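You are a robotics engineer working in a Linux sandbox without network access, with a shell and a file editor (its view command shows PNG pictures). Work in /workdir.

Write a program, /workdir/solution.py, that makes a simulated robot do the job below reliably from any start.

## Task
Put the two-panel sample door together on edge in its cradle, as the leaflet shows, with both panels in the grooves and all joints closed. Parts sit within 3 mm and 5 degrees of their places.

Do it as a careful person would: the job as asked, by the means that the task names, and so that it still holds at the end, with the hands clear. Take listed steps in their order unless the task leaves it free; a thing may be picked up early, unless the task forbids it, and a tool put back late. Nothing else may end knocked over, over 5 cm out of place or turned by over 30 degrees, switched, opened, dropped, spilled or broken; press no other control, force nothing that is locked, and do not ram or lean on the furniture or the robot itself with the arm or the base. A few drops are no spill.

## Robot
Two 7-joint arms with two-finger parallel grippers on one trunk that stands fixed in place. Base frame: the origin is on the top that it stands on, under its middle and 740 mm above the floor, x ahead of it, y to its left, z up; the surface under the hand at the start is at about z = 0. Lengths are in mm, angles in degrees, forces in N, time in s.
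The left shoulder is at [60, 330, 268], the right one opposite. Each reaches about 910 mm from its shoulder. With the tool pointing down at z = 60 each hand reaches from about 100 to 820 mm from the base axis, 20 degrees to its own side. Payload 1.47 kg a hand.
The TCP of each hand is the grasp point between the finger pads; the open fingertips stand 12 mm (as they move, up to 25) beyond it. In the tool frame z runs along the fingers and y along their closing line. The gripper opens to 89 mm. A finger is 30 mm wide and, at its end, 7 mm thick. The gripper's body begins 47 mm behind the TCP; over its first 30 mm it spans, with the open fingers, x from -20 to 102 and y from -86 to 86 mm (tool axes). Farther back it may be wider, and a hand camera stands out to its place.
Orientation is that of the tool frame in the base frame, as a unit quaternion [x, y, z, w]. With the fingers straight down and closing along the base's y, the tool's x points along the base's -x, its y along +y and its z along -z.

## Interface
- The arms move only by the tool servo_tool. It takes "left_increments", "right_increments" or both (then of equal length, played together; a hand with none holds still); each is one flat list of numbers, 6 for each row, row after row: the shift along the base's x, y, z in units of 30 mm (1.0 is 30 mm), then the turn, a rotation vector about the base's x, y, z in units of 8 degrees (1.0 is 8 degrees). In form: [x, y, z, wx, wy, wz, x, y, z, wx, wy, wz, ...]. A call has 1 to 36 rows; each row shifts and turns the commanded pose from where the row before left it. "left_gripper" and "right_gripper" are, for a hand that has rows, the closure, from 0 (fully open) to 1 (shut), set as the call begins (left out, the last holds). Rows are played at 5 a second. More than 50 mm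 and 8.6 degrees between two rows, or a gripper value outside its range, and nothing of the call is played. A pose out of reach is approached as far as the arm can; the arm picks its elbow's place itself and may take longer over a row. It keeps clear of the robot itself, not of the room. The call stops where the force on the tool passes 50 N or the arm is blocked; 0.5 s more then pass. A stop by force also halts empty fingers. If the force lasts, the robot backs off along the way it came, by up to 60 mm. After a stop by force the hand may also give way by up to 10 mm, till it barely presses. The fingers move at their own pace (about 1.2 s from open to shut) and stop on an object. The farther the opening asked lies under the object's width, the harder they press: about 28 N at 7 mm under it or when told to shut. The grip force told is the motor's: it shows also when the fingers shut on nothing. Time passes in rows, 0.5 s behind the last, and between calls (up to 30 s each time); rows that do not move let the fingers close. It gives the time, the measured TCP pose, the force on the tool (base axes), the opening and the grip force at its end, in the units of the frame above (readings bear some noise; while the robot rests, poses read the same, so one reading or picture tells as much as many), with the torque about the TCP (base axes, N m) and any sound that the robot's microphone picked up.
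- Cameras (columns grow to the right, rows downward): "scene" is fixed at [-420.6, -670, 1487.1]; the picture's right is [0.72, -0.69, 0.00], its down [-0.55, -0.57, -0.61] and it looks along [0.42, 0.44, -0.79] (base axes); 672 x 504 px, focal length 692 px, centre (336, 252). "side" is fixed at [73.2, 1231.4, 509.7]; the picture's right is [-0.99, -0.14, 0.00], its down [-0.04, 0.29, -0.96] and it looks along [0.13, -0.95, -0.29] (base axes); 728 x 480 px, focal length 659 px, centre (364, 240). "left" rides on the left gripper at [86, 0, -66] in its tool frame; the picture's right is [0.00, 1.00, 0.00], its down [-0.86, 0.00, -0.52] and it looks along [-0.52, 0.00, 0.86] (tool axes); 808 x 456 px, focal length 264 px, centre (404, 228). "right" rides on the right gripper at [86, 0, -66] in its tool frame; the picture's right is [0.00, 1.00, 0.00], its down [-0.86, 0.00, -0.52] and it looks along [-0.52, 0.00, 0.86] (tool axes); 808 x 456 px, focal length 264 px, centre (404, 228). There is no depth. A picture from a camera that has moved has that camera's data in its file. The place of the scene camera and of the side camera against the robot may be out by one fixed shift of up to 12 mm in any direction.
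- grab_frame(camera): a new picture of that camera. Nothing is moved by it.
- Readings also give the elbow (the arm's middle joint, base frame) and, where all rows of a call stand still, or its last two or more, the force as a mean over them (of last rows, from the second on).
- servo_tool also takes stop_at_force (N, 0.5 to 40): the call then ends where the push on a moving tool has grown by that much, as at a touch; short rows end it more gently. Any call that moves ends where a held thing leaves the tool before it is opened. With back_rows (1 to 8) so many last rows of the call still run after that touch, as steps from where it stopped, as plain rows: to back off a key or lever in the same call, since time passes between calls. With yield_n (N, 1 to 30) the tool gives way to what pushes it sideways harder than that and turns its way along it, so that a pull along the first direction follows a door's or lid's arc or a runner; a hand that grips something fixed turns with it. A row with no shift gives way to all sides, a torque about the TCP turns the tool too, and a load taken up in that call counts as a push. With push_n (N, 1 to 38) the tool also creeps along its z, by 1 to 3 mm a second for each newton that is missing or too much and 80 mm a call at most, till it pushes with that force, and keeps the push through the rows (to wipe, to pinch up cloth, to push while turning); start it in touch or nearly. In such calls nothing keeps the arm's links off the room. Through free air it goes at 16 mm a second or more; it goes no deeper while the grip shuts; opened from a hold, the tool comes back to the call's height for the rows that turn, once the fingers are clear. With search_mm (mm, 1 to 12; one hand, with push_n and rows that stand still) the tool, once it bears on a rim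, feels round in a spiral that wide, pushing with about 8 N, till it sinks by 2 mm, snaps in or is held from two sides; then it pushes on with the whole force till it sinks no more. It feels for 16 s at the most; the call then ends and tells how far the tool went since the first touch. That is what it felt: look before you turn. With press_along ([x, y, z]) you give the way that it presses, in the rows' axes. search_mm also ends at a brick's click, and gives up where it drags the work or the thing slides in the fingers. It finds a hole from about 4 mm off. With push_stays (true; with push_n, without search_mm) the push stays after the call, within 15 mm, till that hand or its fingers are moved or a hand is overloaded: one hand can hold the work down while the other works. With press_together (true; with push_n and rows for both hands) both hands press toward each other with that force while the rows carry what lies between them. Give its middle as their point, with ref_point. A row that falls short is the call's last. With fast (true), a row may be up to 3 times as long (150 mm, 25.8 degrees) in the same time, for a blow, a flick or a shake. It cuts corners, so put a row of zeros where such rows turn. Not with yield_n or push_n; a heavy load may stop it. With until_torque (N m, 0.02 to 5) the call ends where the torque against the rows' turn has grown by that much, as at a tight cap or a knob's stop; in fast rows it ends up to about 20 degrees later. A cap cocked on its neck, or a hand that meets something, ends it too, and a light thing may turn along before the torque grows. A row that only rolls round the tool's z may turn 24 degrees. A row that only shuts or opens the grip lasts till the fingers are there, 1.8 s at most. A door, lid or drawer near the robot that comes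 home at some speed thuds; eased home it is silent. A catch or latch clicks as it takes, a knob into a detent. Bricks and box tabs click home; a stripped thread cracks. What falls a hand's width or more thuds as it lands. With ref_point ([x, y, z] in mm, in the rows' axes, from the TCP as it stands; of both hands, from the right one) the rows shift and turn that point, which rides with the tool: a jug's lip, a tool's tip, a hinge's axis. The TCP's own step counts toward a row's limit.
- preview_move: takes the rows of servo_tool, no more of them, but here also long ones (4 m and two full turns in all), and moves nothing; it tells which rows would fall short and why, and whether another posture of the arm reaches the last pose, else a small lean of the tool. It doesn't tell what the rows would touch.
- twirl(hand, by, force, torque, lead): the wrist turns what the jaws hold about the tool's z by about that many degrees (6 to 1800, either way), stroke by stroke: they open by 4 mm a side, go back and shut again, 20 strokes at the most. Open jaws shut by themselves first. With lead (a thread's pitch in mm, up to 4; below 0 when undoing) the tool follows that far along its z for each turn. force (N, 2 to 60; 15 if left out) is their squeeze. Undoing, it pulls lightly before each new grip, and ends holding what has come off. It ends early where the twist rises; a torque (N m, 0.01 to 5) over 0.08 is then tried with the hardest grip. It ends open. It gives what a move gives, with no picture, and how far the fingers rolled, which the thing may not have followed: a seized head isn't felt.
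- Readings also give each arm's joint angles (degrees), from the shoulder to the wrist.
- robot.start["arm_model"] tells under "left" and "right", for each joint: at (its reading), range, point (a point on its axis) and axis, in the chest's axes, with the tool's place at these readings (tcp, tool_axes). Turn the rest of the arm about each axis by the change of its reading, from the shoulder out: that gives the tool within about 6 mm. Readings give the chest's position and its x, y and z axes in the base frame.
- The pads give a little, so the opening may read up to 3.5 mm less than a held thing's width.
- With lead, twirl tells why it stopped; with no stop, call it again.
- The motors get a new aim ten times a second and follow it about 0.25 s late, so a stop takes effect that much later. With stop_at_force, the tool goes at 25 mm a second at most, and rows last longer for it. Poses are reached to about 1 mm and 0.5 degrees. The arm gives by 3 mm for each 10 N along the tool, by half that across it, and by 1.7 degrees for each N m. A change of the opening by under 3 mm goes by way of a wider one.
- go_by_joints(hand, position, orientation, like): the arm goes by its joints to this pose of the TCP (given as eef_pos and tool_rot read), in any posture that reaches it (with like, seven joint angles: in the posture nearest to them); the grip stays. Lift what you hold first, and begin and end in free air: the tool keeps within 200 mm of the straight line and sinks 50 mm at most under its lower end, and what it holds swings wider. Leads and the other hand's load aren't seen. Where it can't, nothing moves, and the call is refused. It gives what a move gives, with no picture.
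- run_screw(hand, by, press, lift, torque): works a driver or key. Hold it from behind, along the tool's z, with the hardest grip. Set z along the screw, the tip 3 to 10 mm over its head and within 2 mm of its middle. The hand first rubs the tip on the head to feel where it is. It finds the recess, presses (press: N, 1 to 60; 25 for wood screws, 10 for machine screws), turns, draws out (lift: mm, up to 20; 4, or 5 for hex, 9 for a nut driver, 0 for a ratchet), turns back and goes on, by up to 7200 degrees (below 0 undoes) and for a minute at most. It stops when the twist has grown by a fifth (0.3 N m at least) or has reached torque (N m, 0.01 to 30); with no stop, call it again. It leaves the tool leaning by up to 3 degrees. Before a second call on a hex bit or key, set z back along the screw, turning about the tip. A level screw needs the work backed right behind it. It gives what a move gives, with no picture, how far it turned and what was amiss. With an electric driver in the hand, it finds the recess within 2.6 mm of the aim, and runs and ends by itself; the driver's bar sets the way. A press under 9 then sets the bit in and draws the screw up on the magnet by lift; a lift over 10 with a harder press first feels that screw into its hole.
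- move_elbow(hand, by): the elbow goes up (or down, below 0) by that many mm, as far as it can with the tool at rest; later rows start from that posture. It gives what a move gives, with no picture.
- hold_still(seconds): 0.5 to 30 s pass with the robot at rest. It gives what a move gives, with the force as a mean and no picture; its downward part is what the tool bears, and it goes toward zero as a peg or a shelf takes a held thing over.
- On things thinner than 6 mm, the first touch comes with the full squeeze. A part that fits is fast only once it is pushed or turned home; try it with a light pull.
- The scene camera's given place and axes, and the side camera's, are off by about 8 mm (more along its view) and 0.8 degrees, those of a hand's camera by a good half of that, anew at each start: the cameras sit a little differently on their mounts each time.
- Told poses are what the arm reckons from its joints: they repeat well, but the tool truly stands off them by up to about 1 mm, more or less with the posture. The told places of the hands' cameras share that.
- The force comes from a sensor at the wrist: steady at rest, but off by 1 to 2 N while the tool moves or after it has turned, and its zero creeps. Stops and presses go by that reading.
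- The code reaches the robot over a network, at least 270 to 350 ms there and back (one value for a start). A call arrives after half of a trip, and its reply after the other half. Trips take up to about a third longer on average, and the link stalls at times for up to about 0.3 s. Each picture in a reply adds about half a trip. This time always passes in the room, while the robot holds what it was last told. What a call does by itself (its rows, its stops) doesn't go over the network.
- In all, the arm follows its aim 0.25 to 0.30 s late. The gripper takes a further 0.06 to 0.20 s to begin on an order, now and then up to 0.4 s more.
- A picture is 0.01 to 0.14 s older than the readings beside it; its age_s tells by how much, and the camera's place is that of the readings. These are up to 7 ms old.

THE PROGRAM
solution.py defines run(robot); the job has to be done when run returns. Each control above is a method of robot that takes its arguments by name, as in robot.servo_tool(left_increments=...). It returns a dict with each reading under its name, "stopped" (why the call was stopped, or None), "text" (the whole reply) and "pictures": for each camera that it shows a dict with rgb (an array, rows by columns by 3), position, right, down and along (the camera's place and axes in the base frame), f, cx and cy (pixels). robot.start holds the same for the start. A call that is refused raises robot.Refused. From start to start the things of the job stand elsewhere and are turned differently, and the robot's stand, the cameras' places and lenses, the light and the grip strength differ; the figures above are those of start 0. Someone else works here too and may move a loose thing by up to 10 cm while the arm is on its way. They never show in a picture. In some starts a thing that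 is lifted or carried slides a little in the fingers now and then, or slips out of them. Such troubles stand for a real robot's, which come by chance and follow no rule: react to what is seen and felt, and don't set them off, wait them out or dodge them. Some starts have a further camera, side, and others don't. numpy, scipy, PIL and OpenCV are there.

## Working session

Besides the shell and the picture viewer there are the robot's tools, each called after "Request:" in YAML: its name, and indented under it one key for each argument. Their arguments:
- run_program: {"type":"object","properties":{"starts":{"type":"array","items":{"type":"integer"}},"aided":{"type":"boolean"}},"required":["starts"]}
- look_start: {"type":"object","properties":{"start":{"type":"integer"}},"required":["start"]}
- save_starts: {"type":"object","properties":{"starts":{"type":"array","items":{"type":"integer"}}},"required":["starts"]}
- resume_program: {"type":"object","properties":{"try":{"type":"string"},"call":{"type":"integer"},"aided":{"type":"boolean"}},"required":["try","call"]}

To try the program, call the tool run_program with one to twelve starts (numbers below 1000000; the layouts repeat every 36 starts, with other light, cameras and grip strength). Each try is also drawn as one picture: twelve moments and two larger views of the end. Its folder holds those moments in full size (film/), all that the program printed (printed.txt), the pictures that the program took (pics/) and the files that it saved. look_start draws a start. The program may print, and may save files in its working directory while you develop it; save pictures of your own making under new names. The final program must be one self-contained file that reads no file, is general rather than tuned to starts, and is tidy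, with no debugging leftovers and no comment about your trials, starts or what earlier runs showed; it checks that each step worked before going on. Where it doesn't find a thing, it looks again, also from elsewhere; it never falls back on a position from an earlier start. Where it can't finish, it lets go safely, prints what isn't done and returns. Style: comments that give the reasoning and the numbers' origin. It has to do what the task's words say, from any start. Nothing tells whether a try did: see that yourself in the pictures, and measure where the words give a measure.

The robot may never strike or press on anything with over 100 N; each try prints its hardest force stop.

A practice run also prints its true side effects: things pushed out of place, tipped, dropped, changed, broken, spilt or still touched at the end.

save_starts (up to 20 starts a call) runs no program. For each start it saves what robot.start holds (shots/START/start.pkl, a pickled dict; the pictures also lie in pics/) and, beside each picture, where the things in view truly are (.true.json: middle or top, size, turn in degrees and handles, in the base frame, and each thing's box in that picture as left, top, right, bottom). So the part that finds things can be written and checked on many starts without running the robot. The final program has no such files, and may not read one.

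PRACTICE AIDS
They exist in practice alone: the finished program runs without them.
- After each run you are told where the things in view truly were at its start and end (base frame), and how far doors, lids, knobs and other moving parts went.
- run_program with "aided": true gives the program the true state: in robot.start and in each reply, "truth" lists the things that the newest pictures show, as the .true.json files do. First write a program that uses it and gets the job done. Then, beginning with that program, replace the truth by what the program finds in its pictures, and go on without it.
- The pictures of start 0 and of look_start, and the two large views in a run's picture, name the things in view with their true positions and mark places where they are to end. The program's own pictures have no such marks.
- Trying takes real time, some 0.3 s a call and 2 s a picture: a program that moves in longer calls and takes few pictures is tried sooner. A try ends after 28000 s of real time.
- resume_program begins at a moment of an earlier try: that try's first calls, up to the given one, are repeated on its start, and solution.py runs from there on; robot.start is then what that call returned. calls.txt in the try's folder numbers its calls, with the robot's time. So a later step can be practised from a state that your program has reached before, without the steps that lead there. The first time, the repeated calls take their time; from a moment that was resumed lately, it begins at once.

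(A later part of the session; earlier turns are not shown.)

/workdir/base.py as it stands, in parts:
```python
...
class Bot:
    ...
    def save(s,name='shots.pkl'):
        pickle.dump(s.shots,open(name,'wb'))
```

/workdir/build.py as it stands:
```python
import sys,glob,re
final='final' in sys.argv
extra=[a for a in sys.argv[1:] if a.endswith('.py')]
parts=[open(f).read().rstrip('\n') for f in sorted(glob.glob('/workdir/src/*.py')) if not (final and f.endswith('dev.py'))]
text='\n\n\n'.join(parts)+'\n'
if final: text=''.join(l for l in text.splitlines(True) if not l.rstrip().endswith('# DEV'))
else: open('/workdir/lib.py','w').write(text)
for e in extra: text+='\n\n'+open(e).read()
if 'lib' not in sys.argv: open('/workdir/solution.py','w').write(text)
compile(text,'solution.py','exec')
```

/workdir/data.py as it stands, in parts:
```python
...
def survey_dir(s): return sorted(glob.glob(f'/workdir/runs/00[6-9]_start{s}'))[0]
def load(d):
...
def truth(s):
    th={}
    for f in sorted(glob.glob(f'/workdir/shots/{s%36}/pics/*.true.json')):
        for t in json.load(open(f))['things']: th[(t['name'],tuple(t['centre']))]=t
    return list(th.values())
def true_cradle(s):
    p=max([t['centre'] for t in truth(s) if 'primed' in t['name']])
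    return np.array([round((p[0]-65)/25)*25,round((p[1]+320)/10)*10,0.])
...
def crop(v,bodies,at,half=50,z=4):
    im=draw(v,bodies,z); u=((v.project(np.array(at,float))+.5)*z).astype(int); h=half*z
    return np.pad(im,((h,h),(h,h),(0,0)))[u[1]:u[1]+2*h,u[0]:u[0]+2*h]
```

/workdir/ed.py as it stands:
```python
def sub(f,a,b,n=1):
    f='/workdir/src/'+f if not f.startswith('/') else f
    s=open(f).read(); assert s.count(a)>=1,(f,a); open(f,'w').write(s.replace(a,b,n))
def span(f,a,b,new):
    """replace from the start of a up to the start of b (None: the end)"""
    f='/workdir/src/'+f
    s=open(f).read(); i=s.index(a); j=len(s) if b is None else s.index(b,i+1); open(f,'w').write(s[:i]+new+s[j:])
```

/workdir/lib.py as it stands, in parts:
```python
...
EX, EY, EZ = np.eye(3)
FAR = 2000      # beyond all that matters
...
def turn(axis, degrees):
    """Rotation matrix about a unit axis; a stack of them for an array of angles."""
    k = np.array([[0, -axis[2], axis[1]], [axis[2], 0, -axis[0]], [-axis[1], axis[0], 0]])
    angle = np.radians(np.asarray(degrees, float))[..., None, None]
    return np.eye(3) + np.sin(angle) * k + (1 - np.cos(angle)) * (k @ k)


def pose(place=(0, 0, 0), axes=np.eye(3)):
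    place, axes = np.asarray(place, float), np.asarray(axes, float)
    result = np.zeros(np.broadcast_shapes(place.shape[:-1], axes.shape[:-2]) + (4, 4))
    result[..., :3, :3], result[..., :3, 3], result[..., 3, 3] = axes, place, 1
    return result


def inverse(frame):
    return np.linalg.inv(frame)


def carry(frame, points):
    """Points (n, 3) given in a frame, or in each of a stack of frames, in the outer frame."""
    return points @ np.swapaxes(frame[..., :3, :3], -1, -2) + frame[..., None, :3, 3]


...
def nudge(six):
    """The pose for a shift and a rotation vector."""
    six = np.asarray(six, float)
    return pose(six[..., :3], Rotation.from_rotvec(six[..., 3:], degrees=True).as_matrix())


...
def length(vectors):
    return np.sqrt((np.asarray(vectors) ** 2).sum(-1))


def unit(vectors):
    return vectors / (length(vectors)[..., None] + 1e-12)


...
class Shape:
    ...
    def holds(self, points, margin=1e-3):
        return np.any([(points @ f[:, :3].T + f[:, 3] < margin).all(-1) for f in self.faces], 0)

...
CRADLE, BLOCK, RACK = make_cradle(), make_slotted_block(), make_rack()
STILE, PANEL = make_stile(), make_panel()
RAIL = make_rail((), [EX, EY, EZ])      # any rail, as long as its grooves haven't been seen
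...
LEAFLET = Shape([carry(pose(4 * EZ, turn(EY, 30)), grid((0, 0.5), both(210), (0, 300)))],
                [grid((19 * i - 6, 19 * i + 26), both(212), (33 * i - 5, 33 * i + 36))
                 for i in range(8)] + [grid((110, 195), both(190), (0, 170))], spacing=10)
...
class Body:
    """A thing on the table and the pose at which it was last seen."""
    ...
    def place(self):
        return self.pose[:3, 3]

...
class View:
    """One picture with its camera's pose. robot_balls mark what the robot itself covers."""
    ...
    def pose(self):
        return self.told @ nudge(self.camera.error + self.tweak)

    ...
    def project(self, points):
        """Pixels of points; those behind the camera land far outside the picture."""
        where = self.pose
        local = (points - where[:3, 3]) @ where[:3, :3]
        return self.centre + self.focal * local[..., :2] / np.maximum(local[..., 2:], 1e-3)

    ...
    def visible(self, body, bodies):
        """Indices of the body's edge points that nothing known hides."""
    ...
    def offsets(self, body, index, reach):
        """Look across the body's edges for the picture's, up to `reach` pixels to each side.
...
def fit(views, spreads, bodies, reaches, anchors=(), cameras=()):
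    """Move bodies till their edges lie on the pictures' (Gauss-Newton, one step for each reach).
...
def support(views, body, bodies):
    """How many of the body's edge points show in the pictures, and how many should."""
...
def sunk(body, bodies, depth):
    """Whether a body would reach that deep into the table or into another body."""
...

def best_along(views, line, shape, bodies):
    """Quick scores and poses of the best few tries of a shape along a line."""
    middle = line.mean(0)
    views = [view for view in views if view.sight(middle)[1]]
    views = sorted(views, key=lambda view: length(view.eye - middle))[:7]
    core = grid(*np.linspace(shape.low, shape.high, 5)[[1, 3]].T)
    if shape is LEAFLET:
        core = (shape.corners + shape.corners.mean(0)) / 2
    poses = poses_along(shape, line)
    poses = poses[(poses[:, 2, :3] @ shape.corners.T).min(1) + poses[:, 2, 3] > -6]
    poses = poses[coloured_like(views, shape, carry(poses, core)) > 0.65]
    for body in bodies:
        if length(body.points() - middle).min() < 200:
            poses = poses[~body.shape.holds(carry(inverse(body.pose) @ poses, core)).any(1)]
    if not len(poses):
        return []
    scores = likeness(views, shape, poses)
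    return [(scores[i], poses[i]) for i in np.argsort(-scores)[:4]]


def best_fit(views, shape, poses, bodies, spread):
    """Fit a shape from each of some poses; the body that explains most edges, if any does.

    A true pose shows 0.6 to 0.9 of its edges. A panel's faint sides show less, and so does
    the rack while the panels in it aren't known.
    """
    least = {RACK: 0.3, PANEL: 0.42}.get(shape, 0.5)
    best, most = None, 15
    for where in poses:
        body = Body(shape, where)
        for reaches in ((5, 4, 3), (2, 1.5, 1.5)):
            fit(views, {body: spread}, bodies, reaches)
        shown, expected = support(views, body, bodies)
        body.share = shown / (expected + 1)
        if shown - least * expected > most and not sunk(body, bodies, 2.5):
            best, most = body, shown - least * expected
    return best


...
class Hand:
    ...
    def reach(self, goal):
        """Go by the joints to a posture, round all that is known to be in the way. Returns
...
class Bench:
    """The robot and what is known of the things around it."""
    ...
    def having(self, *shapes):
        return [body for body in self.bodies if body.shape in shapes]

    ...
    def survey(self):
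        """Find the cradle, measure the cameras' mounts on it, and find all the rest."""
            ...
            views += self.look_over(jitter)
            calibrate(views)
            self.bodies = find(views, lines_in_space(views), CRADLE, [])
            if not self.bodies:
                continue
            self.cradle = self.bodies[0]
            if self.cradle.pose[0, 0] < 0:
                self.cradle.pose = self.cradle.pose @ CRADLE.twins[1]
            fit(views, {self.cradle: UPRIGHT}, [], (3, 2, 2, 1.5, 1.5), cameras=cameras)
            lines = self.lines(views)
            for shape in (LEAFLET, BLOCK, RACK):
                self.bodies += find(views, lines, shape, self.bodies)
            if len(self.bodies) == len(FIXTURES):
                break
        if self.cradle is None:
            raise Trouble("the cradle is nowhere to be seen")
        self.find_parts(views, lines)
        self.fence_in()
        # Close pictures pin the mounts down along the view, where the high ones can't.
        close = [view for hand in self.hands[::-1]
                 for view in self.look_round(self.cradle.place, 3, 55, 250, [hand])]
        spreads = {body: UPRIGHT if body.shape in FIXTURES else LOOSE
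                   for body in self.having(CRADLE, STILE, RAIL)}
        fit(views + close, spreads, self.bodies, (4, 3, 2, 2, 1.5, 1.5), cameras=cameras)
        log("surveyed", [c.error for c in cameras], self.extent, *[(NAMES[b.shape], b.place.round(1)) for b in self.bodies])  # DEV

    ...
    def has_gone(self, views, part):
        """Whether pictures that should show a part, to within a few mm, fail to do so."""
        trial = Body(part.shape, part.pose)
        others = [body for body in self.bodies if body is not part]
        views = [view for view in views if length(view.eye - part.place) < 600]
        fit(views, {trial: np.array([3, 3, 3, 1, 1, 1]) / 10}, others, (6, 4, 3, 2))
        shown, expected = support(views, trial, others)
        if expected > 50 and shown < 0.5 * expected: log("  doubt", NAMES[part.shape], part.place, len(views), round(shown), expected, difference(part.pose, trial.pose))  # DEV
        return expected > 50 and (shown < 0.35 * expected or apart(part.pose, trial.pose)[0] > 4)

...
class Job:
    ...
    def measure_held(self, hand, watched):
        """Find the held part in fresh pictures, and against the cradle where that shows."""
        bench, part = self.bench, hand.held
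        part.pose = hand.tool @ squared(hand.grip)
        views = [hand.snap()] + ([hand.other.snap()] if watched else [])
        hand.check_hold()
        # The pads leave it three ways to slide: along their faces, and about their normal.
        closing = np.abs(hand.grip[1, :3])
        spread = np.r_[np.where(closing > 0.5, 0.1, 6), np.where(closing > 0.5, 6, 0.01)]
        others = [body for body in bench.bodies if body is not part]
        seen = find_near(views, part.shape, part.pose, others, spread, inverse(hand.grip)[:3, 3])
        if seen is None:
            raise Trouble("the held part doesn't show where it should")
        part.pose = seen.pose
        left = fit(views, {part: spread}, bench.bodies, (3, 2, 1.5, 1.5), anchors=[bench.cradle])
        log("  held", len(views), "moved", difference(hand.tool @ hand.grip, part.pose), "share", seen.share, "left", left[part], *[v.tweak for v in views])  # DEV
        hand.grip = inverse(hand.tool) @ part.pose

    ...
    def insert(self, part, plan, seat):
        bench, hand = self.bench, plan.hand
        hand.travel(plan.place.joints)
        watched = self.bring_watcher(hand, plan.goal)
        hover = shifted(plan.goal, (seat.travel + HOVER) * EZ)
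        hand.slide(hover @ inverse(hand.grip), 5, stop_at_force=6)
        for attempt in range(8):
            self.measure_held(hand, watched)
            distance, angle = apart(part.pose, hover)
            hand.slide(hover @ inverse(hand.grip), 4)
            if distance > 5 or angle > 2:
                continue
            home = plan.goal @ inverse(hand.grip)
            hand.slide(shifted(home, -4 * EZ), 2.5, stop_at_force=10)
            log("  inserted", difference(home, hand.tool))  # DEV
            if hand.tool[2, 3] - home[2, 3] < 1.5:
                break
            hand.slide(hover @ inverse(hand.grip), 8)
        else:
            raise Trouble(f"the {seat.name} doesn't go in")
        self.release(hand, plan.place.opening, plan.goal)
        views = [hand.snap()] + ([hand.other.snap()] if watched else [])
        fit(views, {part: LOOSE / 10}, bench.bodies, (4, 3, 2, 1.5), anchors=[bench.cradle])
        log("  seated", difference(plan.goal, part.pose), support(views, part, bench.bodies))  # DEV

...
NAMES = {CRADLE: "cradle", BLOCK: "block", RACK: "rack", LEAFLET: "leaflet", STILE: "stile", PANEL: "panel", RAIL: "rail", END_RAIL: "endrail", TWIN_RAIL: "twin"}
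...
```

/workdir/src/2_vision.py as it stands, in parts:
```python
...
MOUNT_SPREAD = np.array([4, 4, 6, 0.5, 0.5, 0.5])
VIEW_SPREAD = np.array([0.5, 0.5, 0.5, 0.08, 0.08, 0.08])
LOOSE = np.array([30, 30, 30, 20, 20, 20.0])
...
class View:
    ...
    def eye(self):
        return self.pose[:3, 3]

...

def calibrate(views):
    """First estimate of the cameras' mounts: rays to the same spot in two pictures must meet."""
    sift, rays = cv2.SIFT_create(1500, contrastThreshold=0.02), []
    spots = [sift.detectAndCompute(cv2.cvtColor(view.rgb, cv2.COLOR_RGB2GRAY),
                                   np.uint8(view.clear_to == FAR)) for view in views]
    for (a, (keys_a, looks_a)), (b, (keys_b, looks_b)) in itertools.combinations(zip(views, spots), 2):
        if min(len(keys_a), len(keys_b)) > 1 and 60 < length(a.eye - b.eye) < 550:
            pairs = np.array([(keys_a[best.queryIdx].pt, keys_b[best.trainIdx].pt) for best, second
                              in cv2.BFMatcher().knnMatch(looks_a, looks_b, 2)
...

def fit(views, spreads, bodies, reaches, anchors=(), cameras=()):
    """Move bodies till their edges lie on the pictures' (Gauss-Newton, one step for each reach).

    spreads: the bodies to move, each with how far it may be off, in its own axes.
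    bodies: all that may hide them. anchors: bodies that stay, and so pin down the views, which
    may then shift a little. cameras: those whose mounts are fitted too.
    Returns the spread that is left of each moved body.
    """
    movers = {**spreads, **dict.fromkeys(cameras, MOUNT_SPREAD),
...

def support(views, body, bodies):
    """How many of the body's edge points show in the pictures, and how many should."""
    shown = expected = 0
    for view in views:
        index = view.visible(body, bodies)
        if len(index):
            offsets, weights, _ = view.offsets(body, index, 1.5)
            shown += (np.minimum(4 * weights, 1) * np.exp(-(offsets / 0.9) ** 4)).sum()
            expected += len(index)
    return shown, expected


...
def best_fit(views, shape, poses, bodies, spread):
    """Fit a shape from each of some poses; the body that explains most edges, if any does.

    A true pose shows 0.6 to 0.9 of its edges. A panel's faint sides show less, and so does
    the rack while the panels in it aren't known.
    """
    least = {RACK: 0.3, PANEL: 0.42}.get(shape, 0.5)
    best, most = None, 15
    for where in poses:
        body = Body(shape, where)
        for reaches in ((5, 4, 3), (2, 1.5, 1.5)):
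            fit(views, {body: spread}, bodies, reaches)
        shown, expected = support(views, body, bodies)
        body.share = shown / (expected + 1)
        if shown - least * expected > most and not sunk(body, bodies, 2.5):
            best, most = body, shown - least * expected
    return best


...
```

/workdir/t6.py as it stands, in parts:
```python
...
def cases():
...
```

View /workdir/v/a.png

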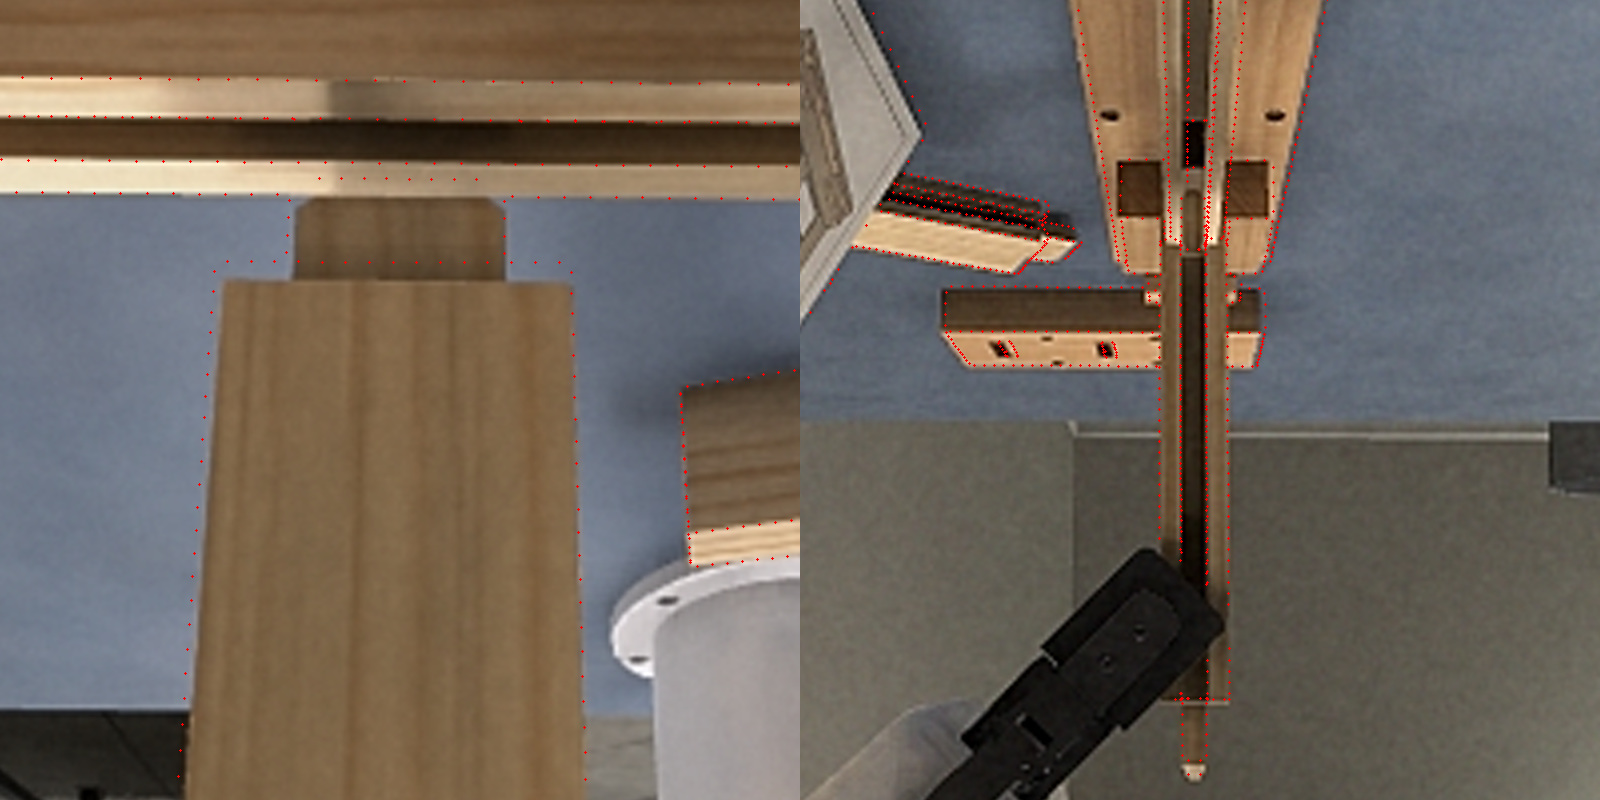

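```bash
cd /workdir; cat > x.py <<'E'
from t6 import *
for name,vs,B,part,tool,t,old in cases():
    if name!='014/12/36': continue
    v=vs[1]; print(v.camera.error, v.focal, v.centre)
    for k in range(3):
        for b in (B[0],part):
            idx=v.visible(b,B); off,w,ac=v.offsets(b,idx,2); m=np.abs(ac[:,0])>.8
            print(k,NAMES[b.shape],v.tweak,np.percentile((off*ac[:,0])[m&(w>.3)],(10,25,50,75,90)),m.sum(),w[m].mean())
        fit(vs,{},B,(4,3,2,1.5),anchors=[B[0]])
    Image.fromarray(crop(v,B,(325,470,40),half=60,z=9)).save('v/a.png'); break
E
python3 x.py
```

```text
[-4.41 -1.22 -0.42 -0.24  0.15 -0.24] 264.0 [403.5 227.5]
0 cradle [0. 0. 0. 0. 0. 0.] [-1.49 -1.13 -0.41  0.2   0.53] 207 0.9504968943477904
0 twin [0. 0. 0. 0. 0. 0.] [-1.75 -0.84 -0.5   0.45  1.15] 267 0.8993882776901183
1 cradle [ 0.1  -0.22 -0.12  0.04  0.01  0.01] [-1.32 -1.09 -0.14  0.4   0.61] 208 0.9440430298404897
1 twin [ 0.1  -0.22 -0.12  0.04  0.01  0.01] [-1.61 -0.99 -0.5   0.11  0.88] 266 0.9090684809180539
2 cradle [ 0.19 -0.25 -0.12  0.04  0.03  0.02] [-1.35 -1.03 -0.1   0.41  0.65] 208 0.9743934646540643
2 twin [ 0.19 -0.25 -0.12  0.04  0.03  0.02] [-1.63 -1.45 -0.56 -0.01  0.73] 268 0.9261006582220569
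```

View /workdir/v/a.png

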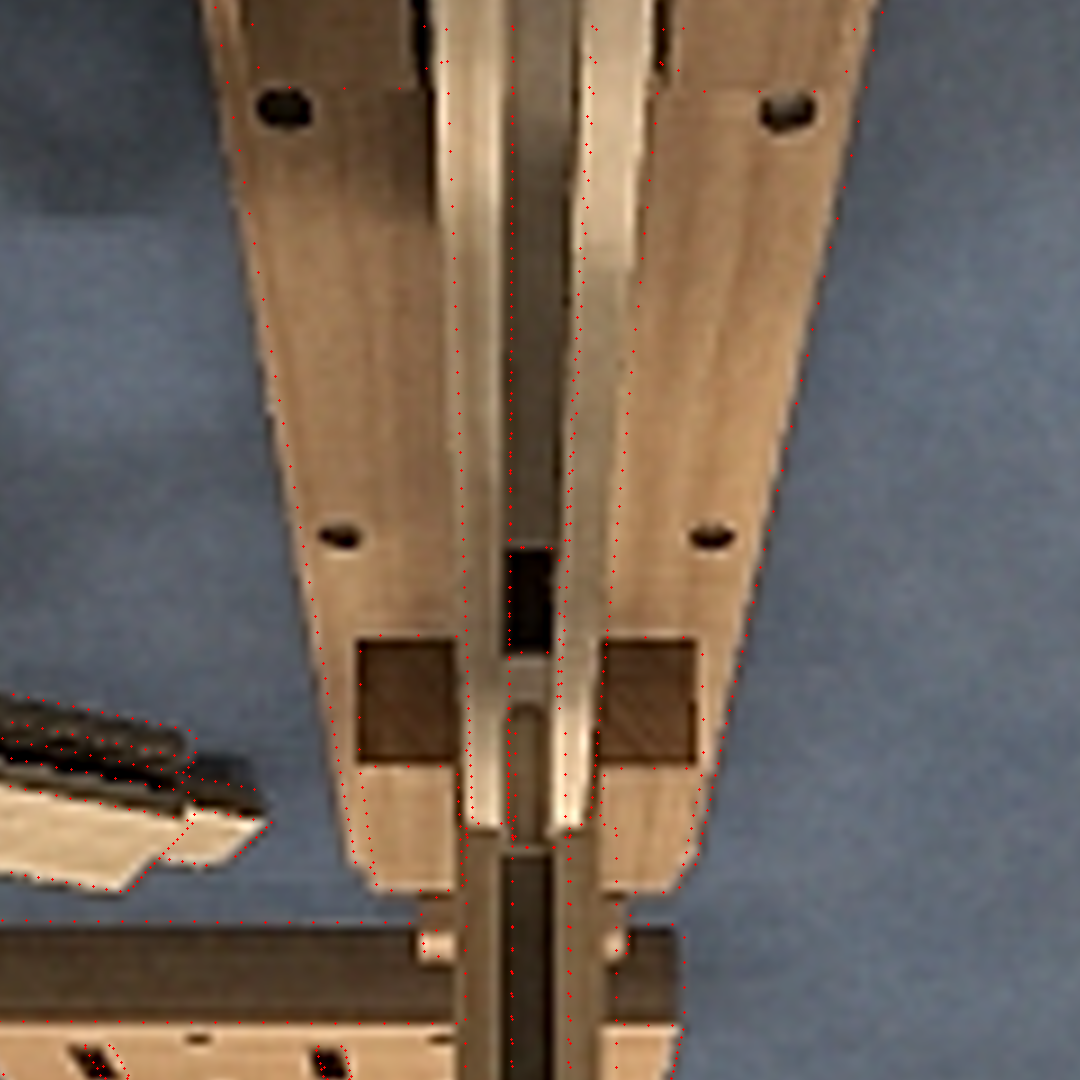

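```bash
cd /workdir; cat > t7.py <<'E'
from t6 import *
import lib
from multiprocessing import Pool
from scipy.ndimage import maximum_filter1d
def make(mode):
    def offsets(self, body, index, reach):
        points = carry(body.pose, body.shape.points[index])
        pixels = self.project(points)
        way = unit(self.project(points + body.shape.tangents[index] @ body.pose[:3, :3].T) - pixels)
        across, steps = way[:, ::-1] * (1, -1), np.arange(-reach - 2, reach + 2.1, 0.5)
        profile = 0
        for aside in (-1, 0, 1):
            spots = (pixels + aside * way)[:, None] + steps[:, None] * across[:, None]
            profile = profile + cv2.remap(self.rgb, spots.astype(np.float32), None, cv2.INTER_CUBIC, borderMode=cv2.BORDER_REPLICATE) / 3
        d=profile[:, 2:] - profile[:, :-2]
        if 'col' in mode: d=np.concatenate([d,3*(d[...,:1]-d[...,2:])],-1)
        slope = length(d) * 200 / (profile.mean((1, 2)) + 20)[:, None]
        before, here, after, steps = slope[:, :-2], slope[:, 1:-1], slope[:, 2:], steps[2:-2]
        peak=(here > before) & (here >= after) & (np.abs(steps)<=reach)
        if 'nms' in mode: peak&=here*1.5>maximum_filter1d(here,9,axis=1)
        m=here if 'lin' in mode else np.sqrt(here) if 'sqrt' in mode else here.clip(0,50)
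        merit = peak * m * np.exp(-(steps / reach) ** 2)
        best = np.arange(len(index)), merit.argmax(1)
        bend = np.minimum(before - 2 * here + after, -1e-6)
        weights = ((here[best] - 10) / 25).clip(0, 1) * (merit[best] > 0)
        if 'wt' in mode: weights=weights*np.sqrt(here[best]/50).clip(0.5,2)
        return (steps[best[1]] + ((before - after) / bend / 4)[best]) * (weights > 0), weights, across
    return offsets
def one(mode):
    View.offsets=make(mode); rng=np.random.default_rng(0); A=[];P=[];E=[];TL=[]
    for name,vs,B,part,tool,t,old in C:
        p0=part.pose.copy(); grip=inverse(tool)@p0; others=[b for b in B if b is not part]
        closing=np.abs(grip[1,:3]); spread=np.r_[np.where(closing>.5,.5,6),np.where(closing>.5,6,.2)]
        anch=[b for b in others if b.shape is CRADLE or (b.shape is not PANEL and abs(b.place[0]-B[0].place[0])<3 and abs(b.place[1]-B[0].place[1])<160)]
        U=[];R=[]
        for k in range(5):
            for v in vs: v.tweak=rng.normal(size=6)*[.7,.7,.7,.1,.1,.1]
            fit(vs,{},B,(4,3,2,1.5),anchors=anch); seat=np.r_[p0[:2,3],57]
            U.append([v.project(seat)*length(v.eye-seat)/v.focal for v in vs[-1:]])
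            q=p0.copy(); q[:3,3]=t['centre']; a=Body(part.shape,q@nudge(rng.normal(size=6)*spread/6)); fit(vs,{a:spread*3},others,(5,4,3)); fit(vs,{a:spread*3},others,(2,1.5,1.5))
            R.append(a.place-t['centre']); TL.append(abs(np.degrees(np.arccos(min(1,abs(a.pose[2,2]))))-min(t['tilt'],180-t['tilt'])))
        A.append(length(np.std(U,0)).max()); P.append(length(np.std(R,0))); E+=list(length(np.array(R)))
    f=lambda x:np.round([np.mean(x),*np.percentile(x,(90,100))],2)
    return f'{mode:14} anchor {f(A)} part spread {f(P)} err {f(E)} tilt {f(TL)}'
C=[c for c in cases() if c[5] and length(c[5]['centre']-c[3].place)<15 and c[0] not in ('012/12/47','012/12/49','012/12/51','012/12/53')]
with Pool(2) as p:
    for r in p.imap(one,sys.argv[1:]): print(r,flush=True)
E
time python3 t7.py old sqrt lin nms nms,sqrt col,sqrt col,lin col,nms,sqrt col,sqrt,wt col,lin,wt col,nms,sqrt,wt
```

```text
old            anchor [0.87 1.52 1.68] part spread [0.97 1.53 2.2 ] err [1.15 2.16 3.71] tilt [0.64 1.34 3.03]
sqrt           anchor [0.76 1.55 1.64] part spread [0.89 1.47 2.36] err [1.1  2.07 4.7 ] tilt [0.56 1.1  2.52]
lin            anchor [0.67 1.44 1.62] part spread [0.87 1.32 3.73] err [1.1  1.81 9.8 ] tilt [0.55 1.26 2.5 ]
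nms            anchor [0.88 1.7  1.96] part spread [0.9  1.61 1.87] err [1.1  2.03 3.54] tilt [0.56 1.05 2.51]
nms,sqrt       anchor [0.78 1.59 1.81] part spread [0.82 1.38 1.68] err [1.06 1.98 3.57] tilt [0.54 1.07 2.51]
col,sqrt       anchor [0.8  1.54 1.68] part spread [0.91 1.37 2.53] err [1.12 1.97 5.26] tilt [0.54 1.11 2.4 ]
col,lin        anchor [0.7  1.51 1.66] part spread [0.88 1.3  3.68] err [1.1  1.8  9.61] tilt [0.55 1.33 2.37]
col,nms,sqrt   anchor [0.79 1.58 1.89] part spread [0.87 1.35 2.03] err [1.09 1.93 4.31] tilt [0.54 1.08 2.36]
col,sqrt,wt    anchor [0.86 1.69 2.18] part spread [0.88 1.45 2.63] err [1.12 2.04 6.2 ] tilt [0.56 1.3  2.8 ]
col,lin,wt     anchor [0.77 1.63 2.09] part spread [0.82 1.38 1.66] err [1.09 1.85 3.93] tilt [0.58 1.36 2.78]
col,nms,sqrt,wt anchor [0.86 1.65 2.27] part spread [0.86 1.47 1.67] err [1.1  2.04 4.03] tilt [0.56 1.23 2.84]
real	0m59.626s
user	1m39.150s
sys	0m0.771s
```

```bash
cd /workdir; sed -i 's/length(v.eye-seat)/length(v.told[:3,3]-seat)/' t7.py; time python3 t7.py old sqrt lin nms nms,sqrt nms,lin col,nms,sqrt col,lin,wt
```

```text
old            anchor [0.73 1.28 1.54] part spread [0.97 1.53 2.2 ] err [1.15 2.16 3.71] tilt [0.64 1.34 3.03]
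sqrt           anchor [0.64 1.19 1.64] part spread [0.89 1.47 2.36] err [1.1  2.07 4.7 ] tilt [0.56 1.1  2.52]
lin            anchor [0.52 1.17 1.61] part spread [0.87 1.32 3.73] err [1.1  1.81 9.8 ] tilt [0.55 1.26 2.5 ]
nms            anchor [0.74 1.57 1.74] part spread [0.9  1.61 1.87] err [1.1  2.03 3.54] tilt [0.56 1.05 2.51]
nms,sqrt       anchor [0.64 1.29 1.65] part spread [0.82 1.38 1.68] err [1.06 1.98 3.57] tilt [0.54 1.07 2.51]
nms,lin        anchor [0.54 1.23 1.64] part spread [0.86 1.32 3.82] err [ 1.09  1.86 10.  ] tilt [0.55 1.2  2.47]
col,nms,sqrt   anchor [0.64 1.39 1.67] part spread [0.87 1.35 2.03] err [1.09 1.93 4.31] tilt [0.54 1.08 2.36]
col,lin,wt     anchor [0.55 1.31 1.67] part spread [0.82 1.38 1.66] err [1.09 1.85 3.93] tilt [0.58 1.36 2.78]
real	0m42.157s
user	1m11.777s
sys	0m0.674s
```

```bash
cd /workdir; cat > x.py <<'E'
from t6 import *
for name,vs,B,part,tool,t,old in cases():
    if name not in ('014/12/36','014/11/29'): continue
    v=vs[1]; seat=np.r_[part.place[:2],57]
    for x in (-2,-1,0,1,2,3):
        v.tweak=np.array([x,x,0,0,0,0.]); o=[v.project(seat)]
        for r in (4,3,2,1.5,1.5,1.5,1.5,1.5):
            fit([v],{},B,(r,),anchors=[B[0]]); o.append(v.project(seat))
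        print(x,o[0],o[1],o[2],o[4],o[-1],v.tweak,np.round(support([v],B[0],B)))
    b=B[0]; idx=v.visible(b,B); off,w,ac=v.offsets(b,idx,4); print(np.histogram(off,np.arange(-4,4.1,.5))[0])
E
python3 x.py
```

```text
-2 [409.22 191.21] [408.49 190.99] [408.19 190.68] [408.04 190.47] [407.5  190.01] [-0.33 -0.61 -0.36  0.06 -0.03 -0.02] [146. 374.]
-1 [408.09 190.1 ] [406.96 189.43] [406.65 189.23] [406.62 189.19] [406.62 189.2 ] [ 0.23 -0.07 -0.21  0.02  0.02 -0.04] [304. 372.]
0 [406.96 188.98] [406.61 189.04] [406.54 189.07] [406.58 189.15] [406.61 189.19] [ 0.24 -0.06 -0.2   0.02  0.02 -0.04] [305. 372.]
1 [405.83 187.87] [406.29 188.59] [406.4  188.85] [406.51 189.04] [406.6  189.18] [ 0.25 -0.05 -0.18  0.02  0.02 -0.04] [307. 372.]
2 [404.71 186.76] [405.33 187.38] [405.74 187.94] [406.19 188.6 ] [406.45 188.96] [ 0.37  0.09 -0.    0.01  0.02 -0.02] [321. 372.]
3 [403.58 185.65] [404.02 186.03] [404.15 186.37] [404.54 186.81] [405.27 187.47] [ 0.99  0.89  0.4  -0.1   0.12  0.04] [120. 370.]
[ 0  2 20 20 18 21 17 22 21 39 29 89 45 23  4  0]
-2 [409.35 139.09] [408.9  138.28] [408.68 137.96] [408.41 137.78] [407.99 137.87] [-0.26 -0.24 -0.11  0.03 -0.   -0.02] [159. 240.]
-1 [408.54 138.28] [408.12 137.96] [407.91 137.94] [407.84 137.91] [407.76 137.88] [-0.03 -0.2  -0.15  0.04 -0.    0.  ] [159. 242.]
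0 [407.74 137.47] [407.48 137.7 ] [407.45 137.84] [407.6  137.89] [407.63 137.88] [ 0.09 -0.19 -0.15  0.04  0.    0.01] [157. 241.]
1 [406.94 136.66] [406.59 137.05] [406.37 137.39] [406.21 137.81] [406.19 137.96] [ 1.12 -0.31 -0.04  0.05  0.11  0.09] [233. 245.]
2 [406.14 135.85] [406.21 136.76] [406.2  137.27] [406.2  137.69] [406.19 137.96] [ 1.12 -0.3  -0.04  0.05  0.11  0.09] [233. 245.]
3 [405.33 135.04] [405.68 136.28] [406.   137.04] [406.17 137.66] [406.19 137.96] [ 1.12 -0.3  -0.04  0.05  0.11  0.09] [233. 245.]
[  0   2   1   4   5   0   7 104 117   1   2   2   0   0   0   0]
```

```bash
cd /workdir; cp -r src keep/src_015pre; cat > e.py <<'E'
from ed import *
span('2_vision.py','    def offsets(self, body, index, reach):','def calibrate','''    def crossings(self, body, index, reach):
        """Look across the body's edges for the picture's, up to `reach` pixels to each side.

        Returns, for each point and each half pixel of that way, the exact offset and the slope
        of the edge there (0 for none), and the directions looked in.
        """
        points = carry(body.pose, body.shape.points[index])
        pixels = self.project(points)
        way = unit(self.project(points + body.shape.tangents[index] @ body.pose[:3, :3].T) - pixels)
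        across, steps = way[:, ::-1] * (1, -1), np.arange(-reach - 1, reach + 1.1, 0.5)
        profile = 0
        for aside in (-1, 0, 1):
            spots = (pixels + aside * way)[:, None] + steps[:, None] * across[:, None]
            profile = profile + cv2.remap(self.rgb, spots.astype(np.float32), None,
                                          cv2.INTER_CUBIC, borderMode=cv2.BORDER_REPLICATE) / 3
        # Slopes count against the brightness there, so that edges in the shade weigh as much.
        profile *= 200 / (profile.mean((1, 2), keepdims=True) + 20)
        slope = length(profile[:, 2:] - profile[:, :-2])
        before, here, after = slope[:, :-2], slope[:, 1:-1], slope[:, 2:]
        offsets = steps[2:-2] + (before - after) / np.minimum(before - 2 * here + after, -1e-6) / 4
        peaks = (here > before) & (here >= after)
        return offsets * peaks, here * peaks, across

    def offsets(self, body, index, reach):
        """Offsets to the likeliest edges, their weights and the directions looked in."""
        offsets, slopes, across = self.crossings(body, index, reach)
        best = np.arange(len(index)), (slopes * np.exp(-2 * (offsets / reach) ** 2)).argmax(1)
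        return offsets[best], ((slopes[best] - 10) / 25).clip(0, 1), across     # grain stays under 10

    def rates(self, body, index, across):
        """By how many pixels edge points move across for a nudge of the body, and of the view."""
        relative, points = inverse(self.pose) @ body.pose, body.shape.points[index]
        local = carry(relative, points)
        rate = np.c_[across, -(across * local[:, :2]).sum(1) / local[:, 2]] * self.focal / local[:, 2:]
        own = rate @ relative[:3, :3]
        by_view = -np.c_[rate, np.radians(np.cross(local, rate))]
        return {body: np.c_[own, np.radians(np.cross(points, own))],
                self: by_view, self.camera: by_view}


''')
span('2_vision.py','def fit(views','def support','''def leap(mover, sights, spread, reach):
    """The nudge of a body or view that brings most points onto edges, of all within reach.

    Thin shadows and the lips of grooves lie a pixel or two apart and would trap a plain fit.
    """
    tables, rates = [np.zeros((1, 4 * reach + 3))], [np.zeros((1, 6))]
    for view, body, index in sights:
        _, slopes, across = view.crossings(body, index, reach)
        merits = np.pad(np.sqrt(((slopes - 10) / 70).clip(0, 1)), ((0, 0), (1, 1)))
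        tables.append(cv2.filter2D(merits, -1, np.array([[0.1, 0.6, 1, 0.6, 0.1]])))
        tables[-1][:, [0, -1]] = 0
        rates.append(view.rates(body, index, across)[mover])
    table, rates = np.concatenate(tables), np.concatenate(rates)
    # Line searches along the six axes and along random mixes that are scaled to show alike.
    normal = rates.T @ rates / len(rates) + np.diag(spread ** -2.0)
    ways = np.random.default_rng(0).multivariate_normal(np.zeros(6), inverse(normal), 24)
    ways = np.r_[np.eye(6), inverse(normal), ways]
    ways /= np.maximum(np.abs(rates @ ways.T).max(0), length(ways / spread))[:, None]
    steps = (np.arange(-reach, reach + 0.1, 0.5)[:, None, None] * ways).reshape(-1, 6)
    best, moves = np.zeros(6), 2 * (steps @ rates.T + reach) + 1.5
    for _ in range(6):
        cells = (moves + 2 * rates @ best).clip(0, 4 * reach + 2).astype(int)
        merits = table[np.arange(len(table)), cells].sum(1) - length((best + steps) / spread) ** 2
        best = best + steps[merits.argmax()]
    return best


def fit(views, spreads, bodies, reach=4, anchors=(), cameras=()):
    """Move bodies till their edges lie on the pictures', which may be `reach` pixels away.

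    spreads: the bodies to move, each with how far it may be off, in its own axes.
    bodies: all that may hide them. anchors: bodies that stay, and so pin down the views, which
    may then shift a little. cameras: those whose mounts are fitted too.
    Returns the spread that is left of each moved body.
    """
    def settle():
        for mover, slot in slots.items():
            if mover in origins:
                mover.pose = origins[mover] @ nudge(drift[slot])
            elif mover in cameras:
                mover.error = drift[slot]
            else:
                mover.tweak = drift[slot]

    loose_views = views if anchors or cameras else []
    movers = {**dict.fromkeys(cameras, MOUNT_SPREAD), **dict.fromkeys(loose_views, VIEW_SPREAD),
              **spreads}
    slots = {mover: np.arange(6) + 6 * i for i, mover in enumerate(movers)}
    prior = np.concatenate(list(movers.values())) ** -2.0
    origins = {body: body.pose for body in spreads}
    drift = np.concatenate([camera.error for camera in cameras]
                           + [view.tweak for view in loose_views] + [np.zeros(6 * len(spreads))])
    sights = [(view, body, index) for view in views for body in [*spreads, *anchors]
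              if len(index := view.visible(body, bodies)) > 2]
    for mover in [*loose_views, *spreads]:
        own = [(view, body, index) for view, body, index in sights
               if body is mover or (view is mover and body in (anchors or spreads))]
        drift[slots[mover]] += leap(mover, own, movers[mover], reach)
        settle()
    for near in (2, 1.5, 1.5, 1.5):     # Gauss-Newton steps
        normal, pull = np.diag(prior), -prior * drift
        for view, body, index in sights:
            offsets, weights, across = view.offsets(body, index, near)
            weights = weights / (1 + (3 * offsets / near) ** 2) ** 2
            rates = view.rates(body, index, across)
            jacobian = np.hstack([rates[mover] for mover in rates if mover in slots])
            slot = np.concatenate([slots[mover] for mover in rates if mover in slots])
            normal[np.ix_(slot, slot)] += jacobian.T @ (jacobian * weights[:, None])
            pull[slot] += jacobian.T @ (weights * offsets)
        drift += np.linalg.solve(normal, pull)
        settle()
    left = np.sqrt(np.diag(inverse(normal)))
    return {body: left[slots[body]] for body in spreads}


''')
sub('2_vision.py','VIEW_SPREAD = np.array([0.5, 0.5, 0.5, 0.08, 0.08, 0.08])','VIEW_SPREAD = np.array([0.6, 0.6, 0.6, 0.1, 0.1, 0.1])')
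sub('2_vision.py','''        for reaches in ((5, 4, 3), (2, 1.5, 1.5)):
            fit(views, {body: spread}, bodies, reaches)''','''        for reach in (5, 2):
            fit(views, {body: spread}, bodies, reach)''')
E
python3 e.py; python3 build.py; cat > t7.py <<'E'
from t6 import *
rng=np.random.default_rng(0); A=[];P=[];E=[];TL=[]
C=[c for c in cases() if c[5] and length(c[5]['centre']-c[3].place)<15 and c[0] not in ('012/12/47','012/12/49','012/12/51','012/12/53')]
t0=time.time()
for name,vs,B,part,tool,t,old in C:
    p0=part.pose.copy(); grip=inverse(tool)@p0; others=[b for b in B if b is not part]
    closing=np.abs(grip[1,:3]); spread=np.r_[np.where(closing>.5,.5,6),np.where(closing>.5,6,.2)]
    anch=[b for b in others if b.shape is CRADLE or ('all' in sys.argv and b.shape is not PANEL and abs(b.place[0]-B[0].place[0])<3 and abs(b.place[1]-B[0].place[1])<160)]
    U=[];R=[]
    for k in range(5):
        for v in vs: v.tweak=rng.normal(size=6)*[.7,.7,.7,.1,.1,.1]
        fit(vs,{},B,anchors=anch); seat=np.r_[p0[:2,3],57]
        U.append([v.project(seat)*length(v.told[:3,3]-seat)/v.focal for v in vs[-1:]])
        q=p0.copy(); q[:3,3]=t['centre']; a=Body(part.shape,q@nudge(rng.normal(size=6)*spread/6)); fit(vs,{a:spread*3},others,5); fit(vs,{a:spread*3},others,2)
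        R.append(a.place-t['centre']); TL.append(abs(np.degrees(np.arccos(min(1,abs(a.pose[2,2]))))-min(t['tilt'],180-t['tilt'])))
    A.append(length(np.std(U,0)).max()); P.append(length(np.std(R,0))); E+=list(length(np.array(R)))
    if P[-1]>.8 or A[-1]>.6: print(name,NAMES[part.shape],round(A[-1],2),np.std(R,0),np.mean(R,0))
f=lambda x:np.round([np.mean(x),*np.percentile(x,(90,100))],2)
print(f'anchor {f(A)} part spread {f(P)} err {f(E)} tilt {f(TL)}',time.time()-t0)
E
python3 t7.py & python3 t7.py all | tail -1; wait
```

```text
014/11/29 stile 0.01 [0.24 0.34 0.99] [-0.4   0.34 -0.55]
014/11/96 stile 0.26 [0.1  1.55 0.71] [ 0.14 -1.22 -0.31]
014/11/98 stile 0.68 [0.04 2.09 0.75] [-0.22 -1.52 -0.54]
014/12/28 stile 1.5 [0.2  0.37 0.7 ] [ 0.54  0.37 -0.13]
014/12/57 endrail 0.01 [1.16 0.17 0.25] [-0.11  0.39  0.26]
014/12/63 endrail 0.01 [0.99 0.13 1.1 ] [-0.54  0.6  -1.05]
014/12/65 endrail 0.01 [0.91 0.11 0.05] [ 0.43  0.4  -0.36]
014/12/94 panel 0.09 [0.08 1.38 0.06] [ 0.51 -0.92  0.32]
014/12/110 stile 0.0 [0.29 0.54 0.9 ] [-0.6   0.61  0.43]
anchor [0.12 0.43 1.5 ] part spread [0.52 1.29 2.22] err [1.   1.79 5.63] tilt [0.41 0.73 1.89] 10.56120491027832
anchor [0.26 0.89 1.8 ] part spread [0.6  1.45 2.04] err [1.01 1.89 4.73] tilt [0.4  0.69 2.58] 16.249058485031128
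```

```bash
cd /workdir; cat > e.py <<'E'
from ed import *
sub('5_bench.py','[], (3, 2, 2, 1.5, 1.5), cameras=cameras)','[], 2, cameras=cameras)')
sub('5_bench.py','''        fit(views + close, spreads, self.bodies, (4, 3, 2, 2, 1.5, 1.5), cameras=cameras)''','''        for reach in (4, 2):
            fit(views + close, spreads, self.bodies, reach, cameras=cameras)''')
sub('5_bench.py','np.array([3, 3, 3, 1, 1, 1]) / 10}, others, (6, 4, 3, 2))','np.array([1, 1, 1, 0.3, 0.3, 0.3])}, others, 6)')
sub('7_job.py','bench.bodies, (3, 2, 1.5, 1.5), anchors','bench.bodies, 2, anchors')
sub('7_job.py','bench.bodies, (4, 3, 2, 1.5), anchors','bench.bodies, anchors')
sub('2_vision.py','''def best_along(''','''def afloat(body, bodies):
    """Whether a body would hang in the air, higher up than an unseen part could bear it."""
    points = body.points()
    borne = points[:, 2] < 50
    for other in bodies:
        borne |= other.shape.holds(carry(inverse(other.pose), points), 4)
    round_middle = (points[borne] - body.place) @ (turn(EZ, np.arange(0, 360, 20)) @ EX).T
    return round_middle.max(0, initial=-FAR).min() < -35


def best_along(''')
sub('2_vision.py','''        if shown - least * expected > most and not sunk(body, bodies, 2.5):''','''        if shown - least * expected > most and not (sunk(body, bodies, 2.5) or afloat(body, bodies)):''')
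E
python3 e.py; python3 build.py; cat > t2.py <<'E'
from data import *
import lib
from multiprocessing import Pool
class R: Refused=Exception
def one(s):
    lib.log=lambda *a:None; t0=time.time()
    cams,views,_=load(survey_dir(s)); r=R(); r.start=pickle.load(open(f'shots/{s}/start.pkl','rb')); b=Bench(r)
    for h in b.hands: h.camera=cams[h.name]; h.slide=lambda *a:None
    b.look_over=lambda j:[] if j else views[:12]; b.look_round=lambda *a:[]
    b.survey(); B=b.bodies; T=truth(s); o='%2d c%s'%(s,(B[0].place-true_cradle(s))[:2].round(1))
    for sh,n,nm in ((LEAFLET,1,'leaflet'),(STILE,2,'stile'),(BLOCK,1,''),(RACK,1,''),(PANEL,2,'primed'),(RAIL,3,'rail')):
        f=b.having(sh)
        ref=np.array([t['centre'] for t in T if nm in t['name']]) if nm else true_cradle(s)[None]+((30,-320,0) if sh is RACK else (49,300,0))
        o+='|'+('' if len(f)==n else ' MISSING'+NAMES[sh])
        o+=' '.join('%d(%d)'%(length(ref-(carry(x.pose,np.array([[97,0,133.]]))[0] if sh is LEAFLET else x.place)).min(),x.share*10) for x in f)
    pickle.dump(([(NAMES[x.shape],x.pose) for x in B],{h:c.error for h,c in cams.items()}),open(f'meas/found{s}.pkl','wb'))
    return o+' %ds'%(time.time()-t0)
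S=[int(a) for a in sys.argv[1:]] or range(36)
with Pool(2) as p:
    for r in p.imap(one,S): print(r,flush=True)
E
mkdir -p keep/found; cp meas/found*.pkl keep/found/; timeout 570 python3 t2.py | tee meas/t2.txt
```

```text
 0 c[ 0.5 -0.8]|1(8)|1(9) 1(9)|2(7)|0(7)|0(7) 1(7)|0(8) 0(8) 1(8) 33s
 1 c[-0.8 -0.7]|0(7)|1(9) 0(9)|1(7)|1(7)|1(7) 1(7)|1(9) 1(8) 2(9) 31s
 2 c[-0.7  0. ]|0(8)|0(9) 1(9)|0(7)|1(7)|1(7) 1(7)|0(9) 1(9) 0(8) 31s
 3 c[0.3 0.7]|1(8)|0(8) 1(9)|1(7)|0(7)|1(7) 0(7)|1(8) 0(8) 0(8) 31s
 4 c[-0.8  0.4]|1(9)|1(9) 0(9)|0(7)|1(7)|1(7) 1(7)|1(9) 0(9) 1(8) 27s
 5 c[-0.9  0.9]|1(7)|1(8) 1(9)|0(7)|1(7)|1(6) 2(7)|1(8) 1(8) 1(8) 29s
 6 c[-1.2  0.8]|1(8)|1(8) 1(9)|0(6)|2(7)|2(6) 2(6)|2(8) 2(8) 1(8) 28s
 7 c[-0.2 -0.3]|0(7)|0(7) 0(8)|1(7)|0(7)|1(7) 0(7)|0(8) 0(9) 1(8) 32s
 8 c[ 0.1 -0. ]|0(7)|0(9) 0(9)|0(8)|0(7)|0(8) 0(7)|0(8) 0(9) 0(9) 36s
 9 c[-0.3  0.2]|0(7)|0(8) 0(9)|0(7)|0(7)|0(6) 0(6)|1(8) 0(8) 0(8) 35s
10 c[-0.2 -0.3]|0(7)|0(9) 0(9)|1(6)|0(7)|0(7) 1(7)|0(8) 1(9) 0(9) 34s
11 c[-0.7 -0. ]|1(8)|1(8) 0(9)|1(7)|1(7)|1(7) 1(7)|1(8) 1(8) 1(8) 35s
12 c[0.2 0.4]|0(7)|0(9) 1(9)|0(8)|0(7)|1(7) 1(7)|0(9) 0(9) 0(9) 34s
13 c[0.1 0.3]|0(8)|1(9) 0(9)|1(7)|0(7)|1(7) 1(7)|0(8) 0(8) 0(8) 36s
14 c[-0.   0.7]|0(8)|1(9) 0(9)|1(7)|0(7)|1(6) 0(7)|0(8) 1(8) 0(8) 34s
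15 c[-0.6 -0.3]|0(7)|1(8) 0(9)|1(7)|0(6)|0(6) 0(6)|1(8) 0(8) 1(8) 32s
16 c[0.3 0.1]|0(8)|0(9) 0(9)|1(7)|0(7)|1(8) 0(8)|0(9) 1(9) 0(8) 34s
17 c[ 0.3 -0.1]|0(7)|0(8) 0(9)|1(7)|0(7)|0(7) 0(7)|0(9) 0(8) 1(8) 36s
18 c[-0.6  0.5]|0(8)|0(9) 0(9)|0(7)|0(7)|2(7) 1(7)|1(8) 1(8) 1(8) 35s
19 c[-0.   0.4]|0(8)|0(9) 1(9)|1(7)|0(7)|0(7) 1(6)|0(8) 0(8) 0(9) 35s
20 c[-0.8  0.1]|0(8)|1(8) 0(9)|1(8)|0(7)|1(6) 1(7)|1(8) 0(8) 1(8) 36s
21 c[-0.4  0.6]|0(7)|0(8) 0(8)|0(5)|0(6)|1(5) 1(6)|1(7) 1(8) 0(7) 35s
22 c[0.2 0.2]|0(7)|0(8) 0(8)|0(7)|0(6)|0(6) 2(5)|0(8) 0(8) 0(8) 35s
23 c[-1.3  0.7]|1(8)|0(8) 1(9)|0(7)|1(7)|2(6) 2(6)|1(8) 1(8) 1(7) 36s
24 c[-0.3  0.5]|0(8)|0(9) 0(9)|0(7)|0(7)|1(7) 1(6)|1(8) 1(9) 1(8) 34s
25 c[ 0.1 -0.6]|0(7)|1(9) 0(9)|1(7)|0(7)|1(6) 0(6)|1(8) 1(8) 0(8) 34s
26 c[-0.1  0.8]|0(7)|0(8) 1(9)|0(7)|1(7)|1(6) 1(6)|0(8) 0(8) 0(8) 32s
27 c[ 0.4 -0.3]|1(8)|1(8) 0(9)|1(7)|0(7)|0(6) 0(6)|0(8) 1(8) 1(8) 35s
28 c[-1.  0.]|1(8)|0(9) 0(8)|1(7)|0(6)|0(5) 0(6)|1(8) 1(8) 1(8) 33s
29 c[0.6 0.1]|1(7)|1(9) 0(9)|1(7)|1(7)|1(7) 1(7)|0(9) 0(8) 0(8) 38s
30 c[ 0.1 -0.4]|0(7)|0(7) 0(9)|1(7)|0(7)|0(5) 0(5)|0(8) 0(8) 1(8) 37s
31 c[-0.1 -0.1]|0(8)|1(9) 0(9)|1(6)|0(7)|1(8) 1(8)|0(9) 1(9) 0(9) 35s
```

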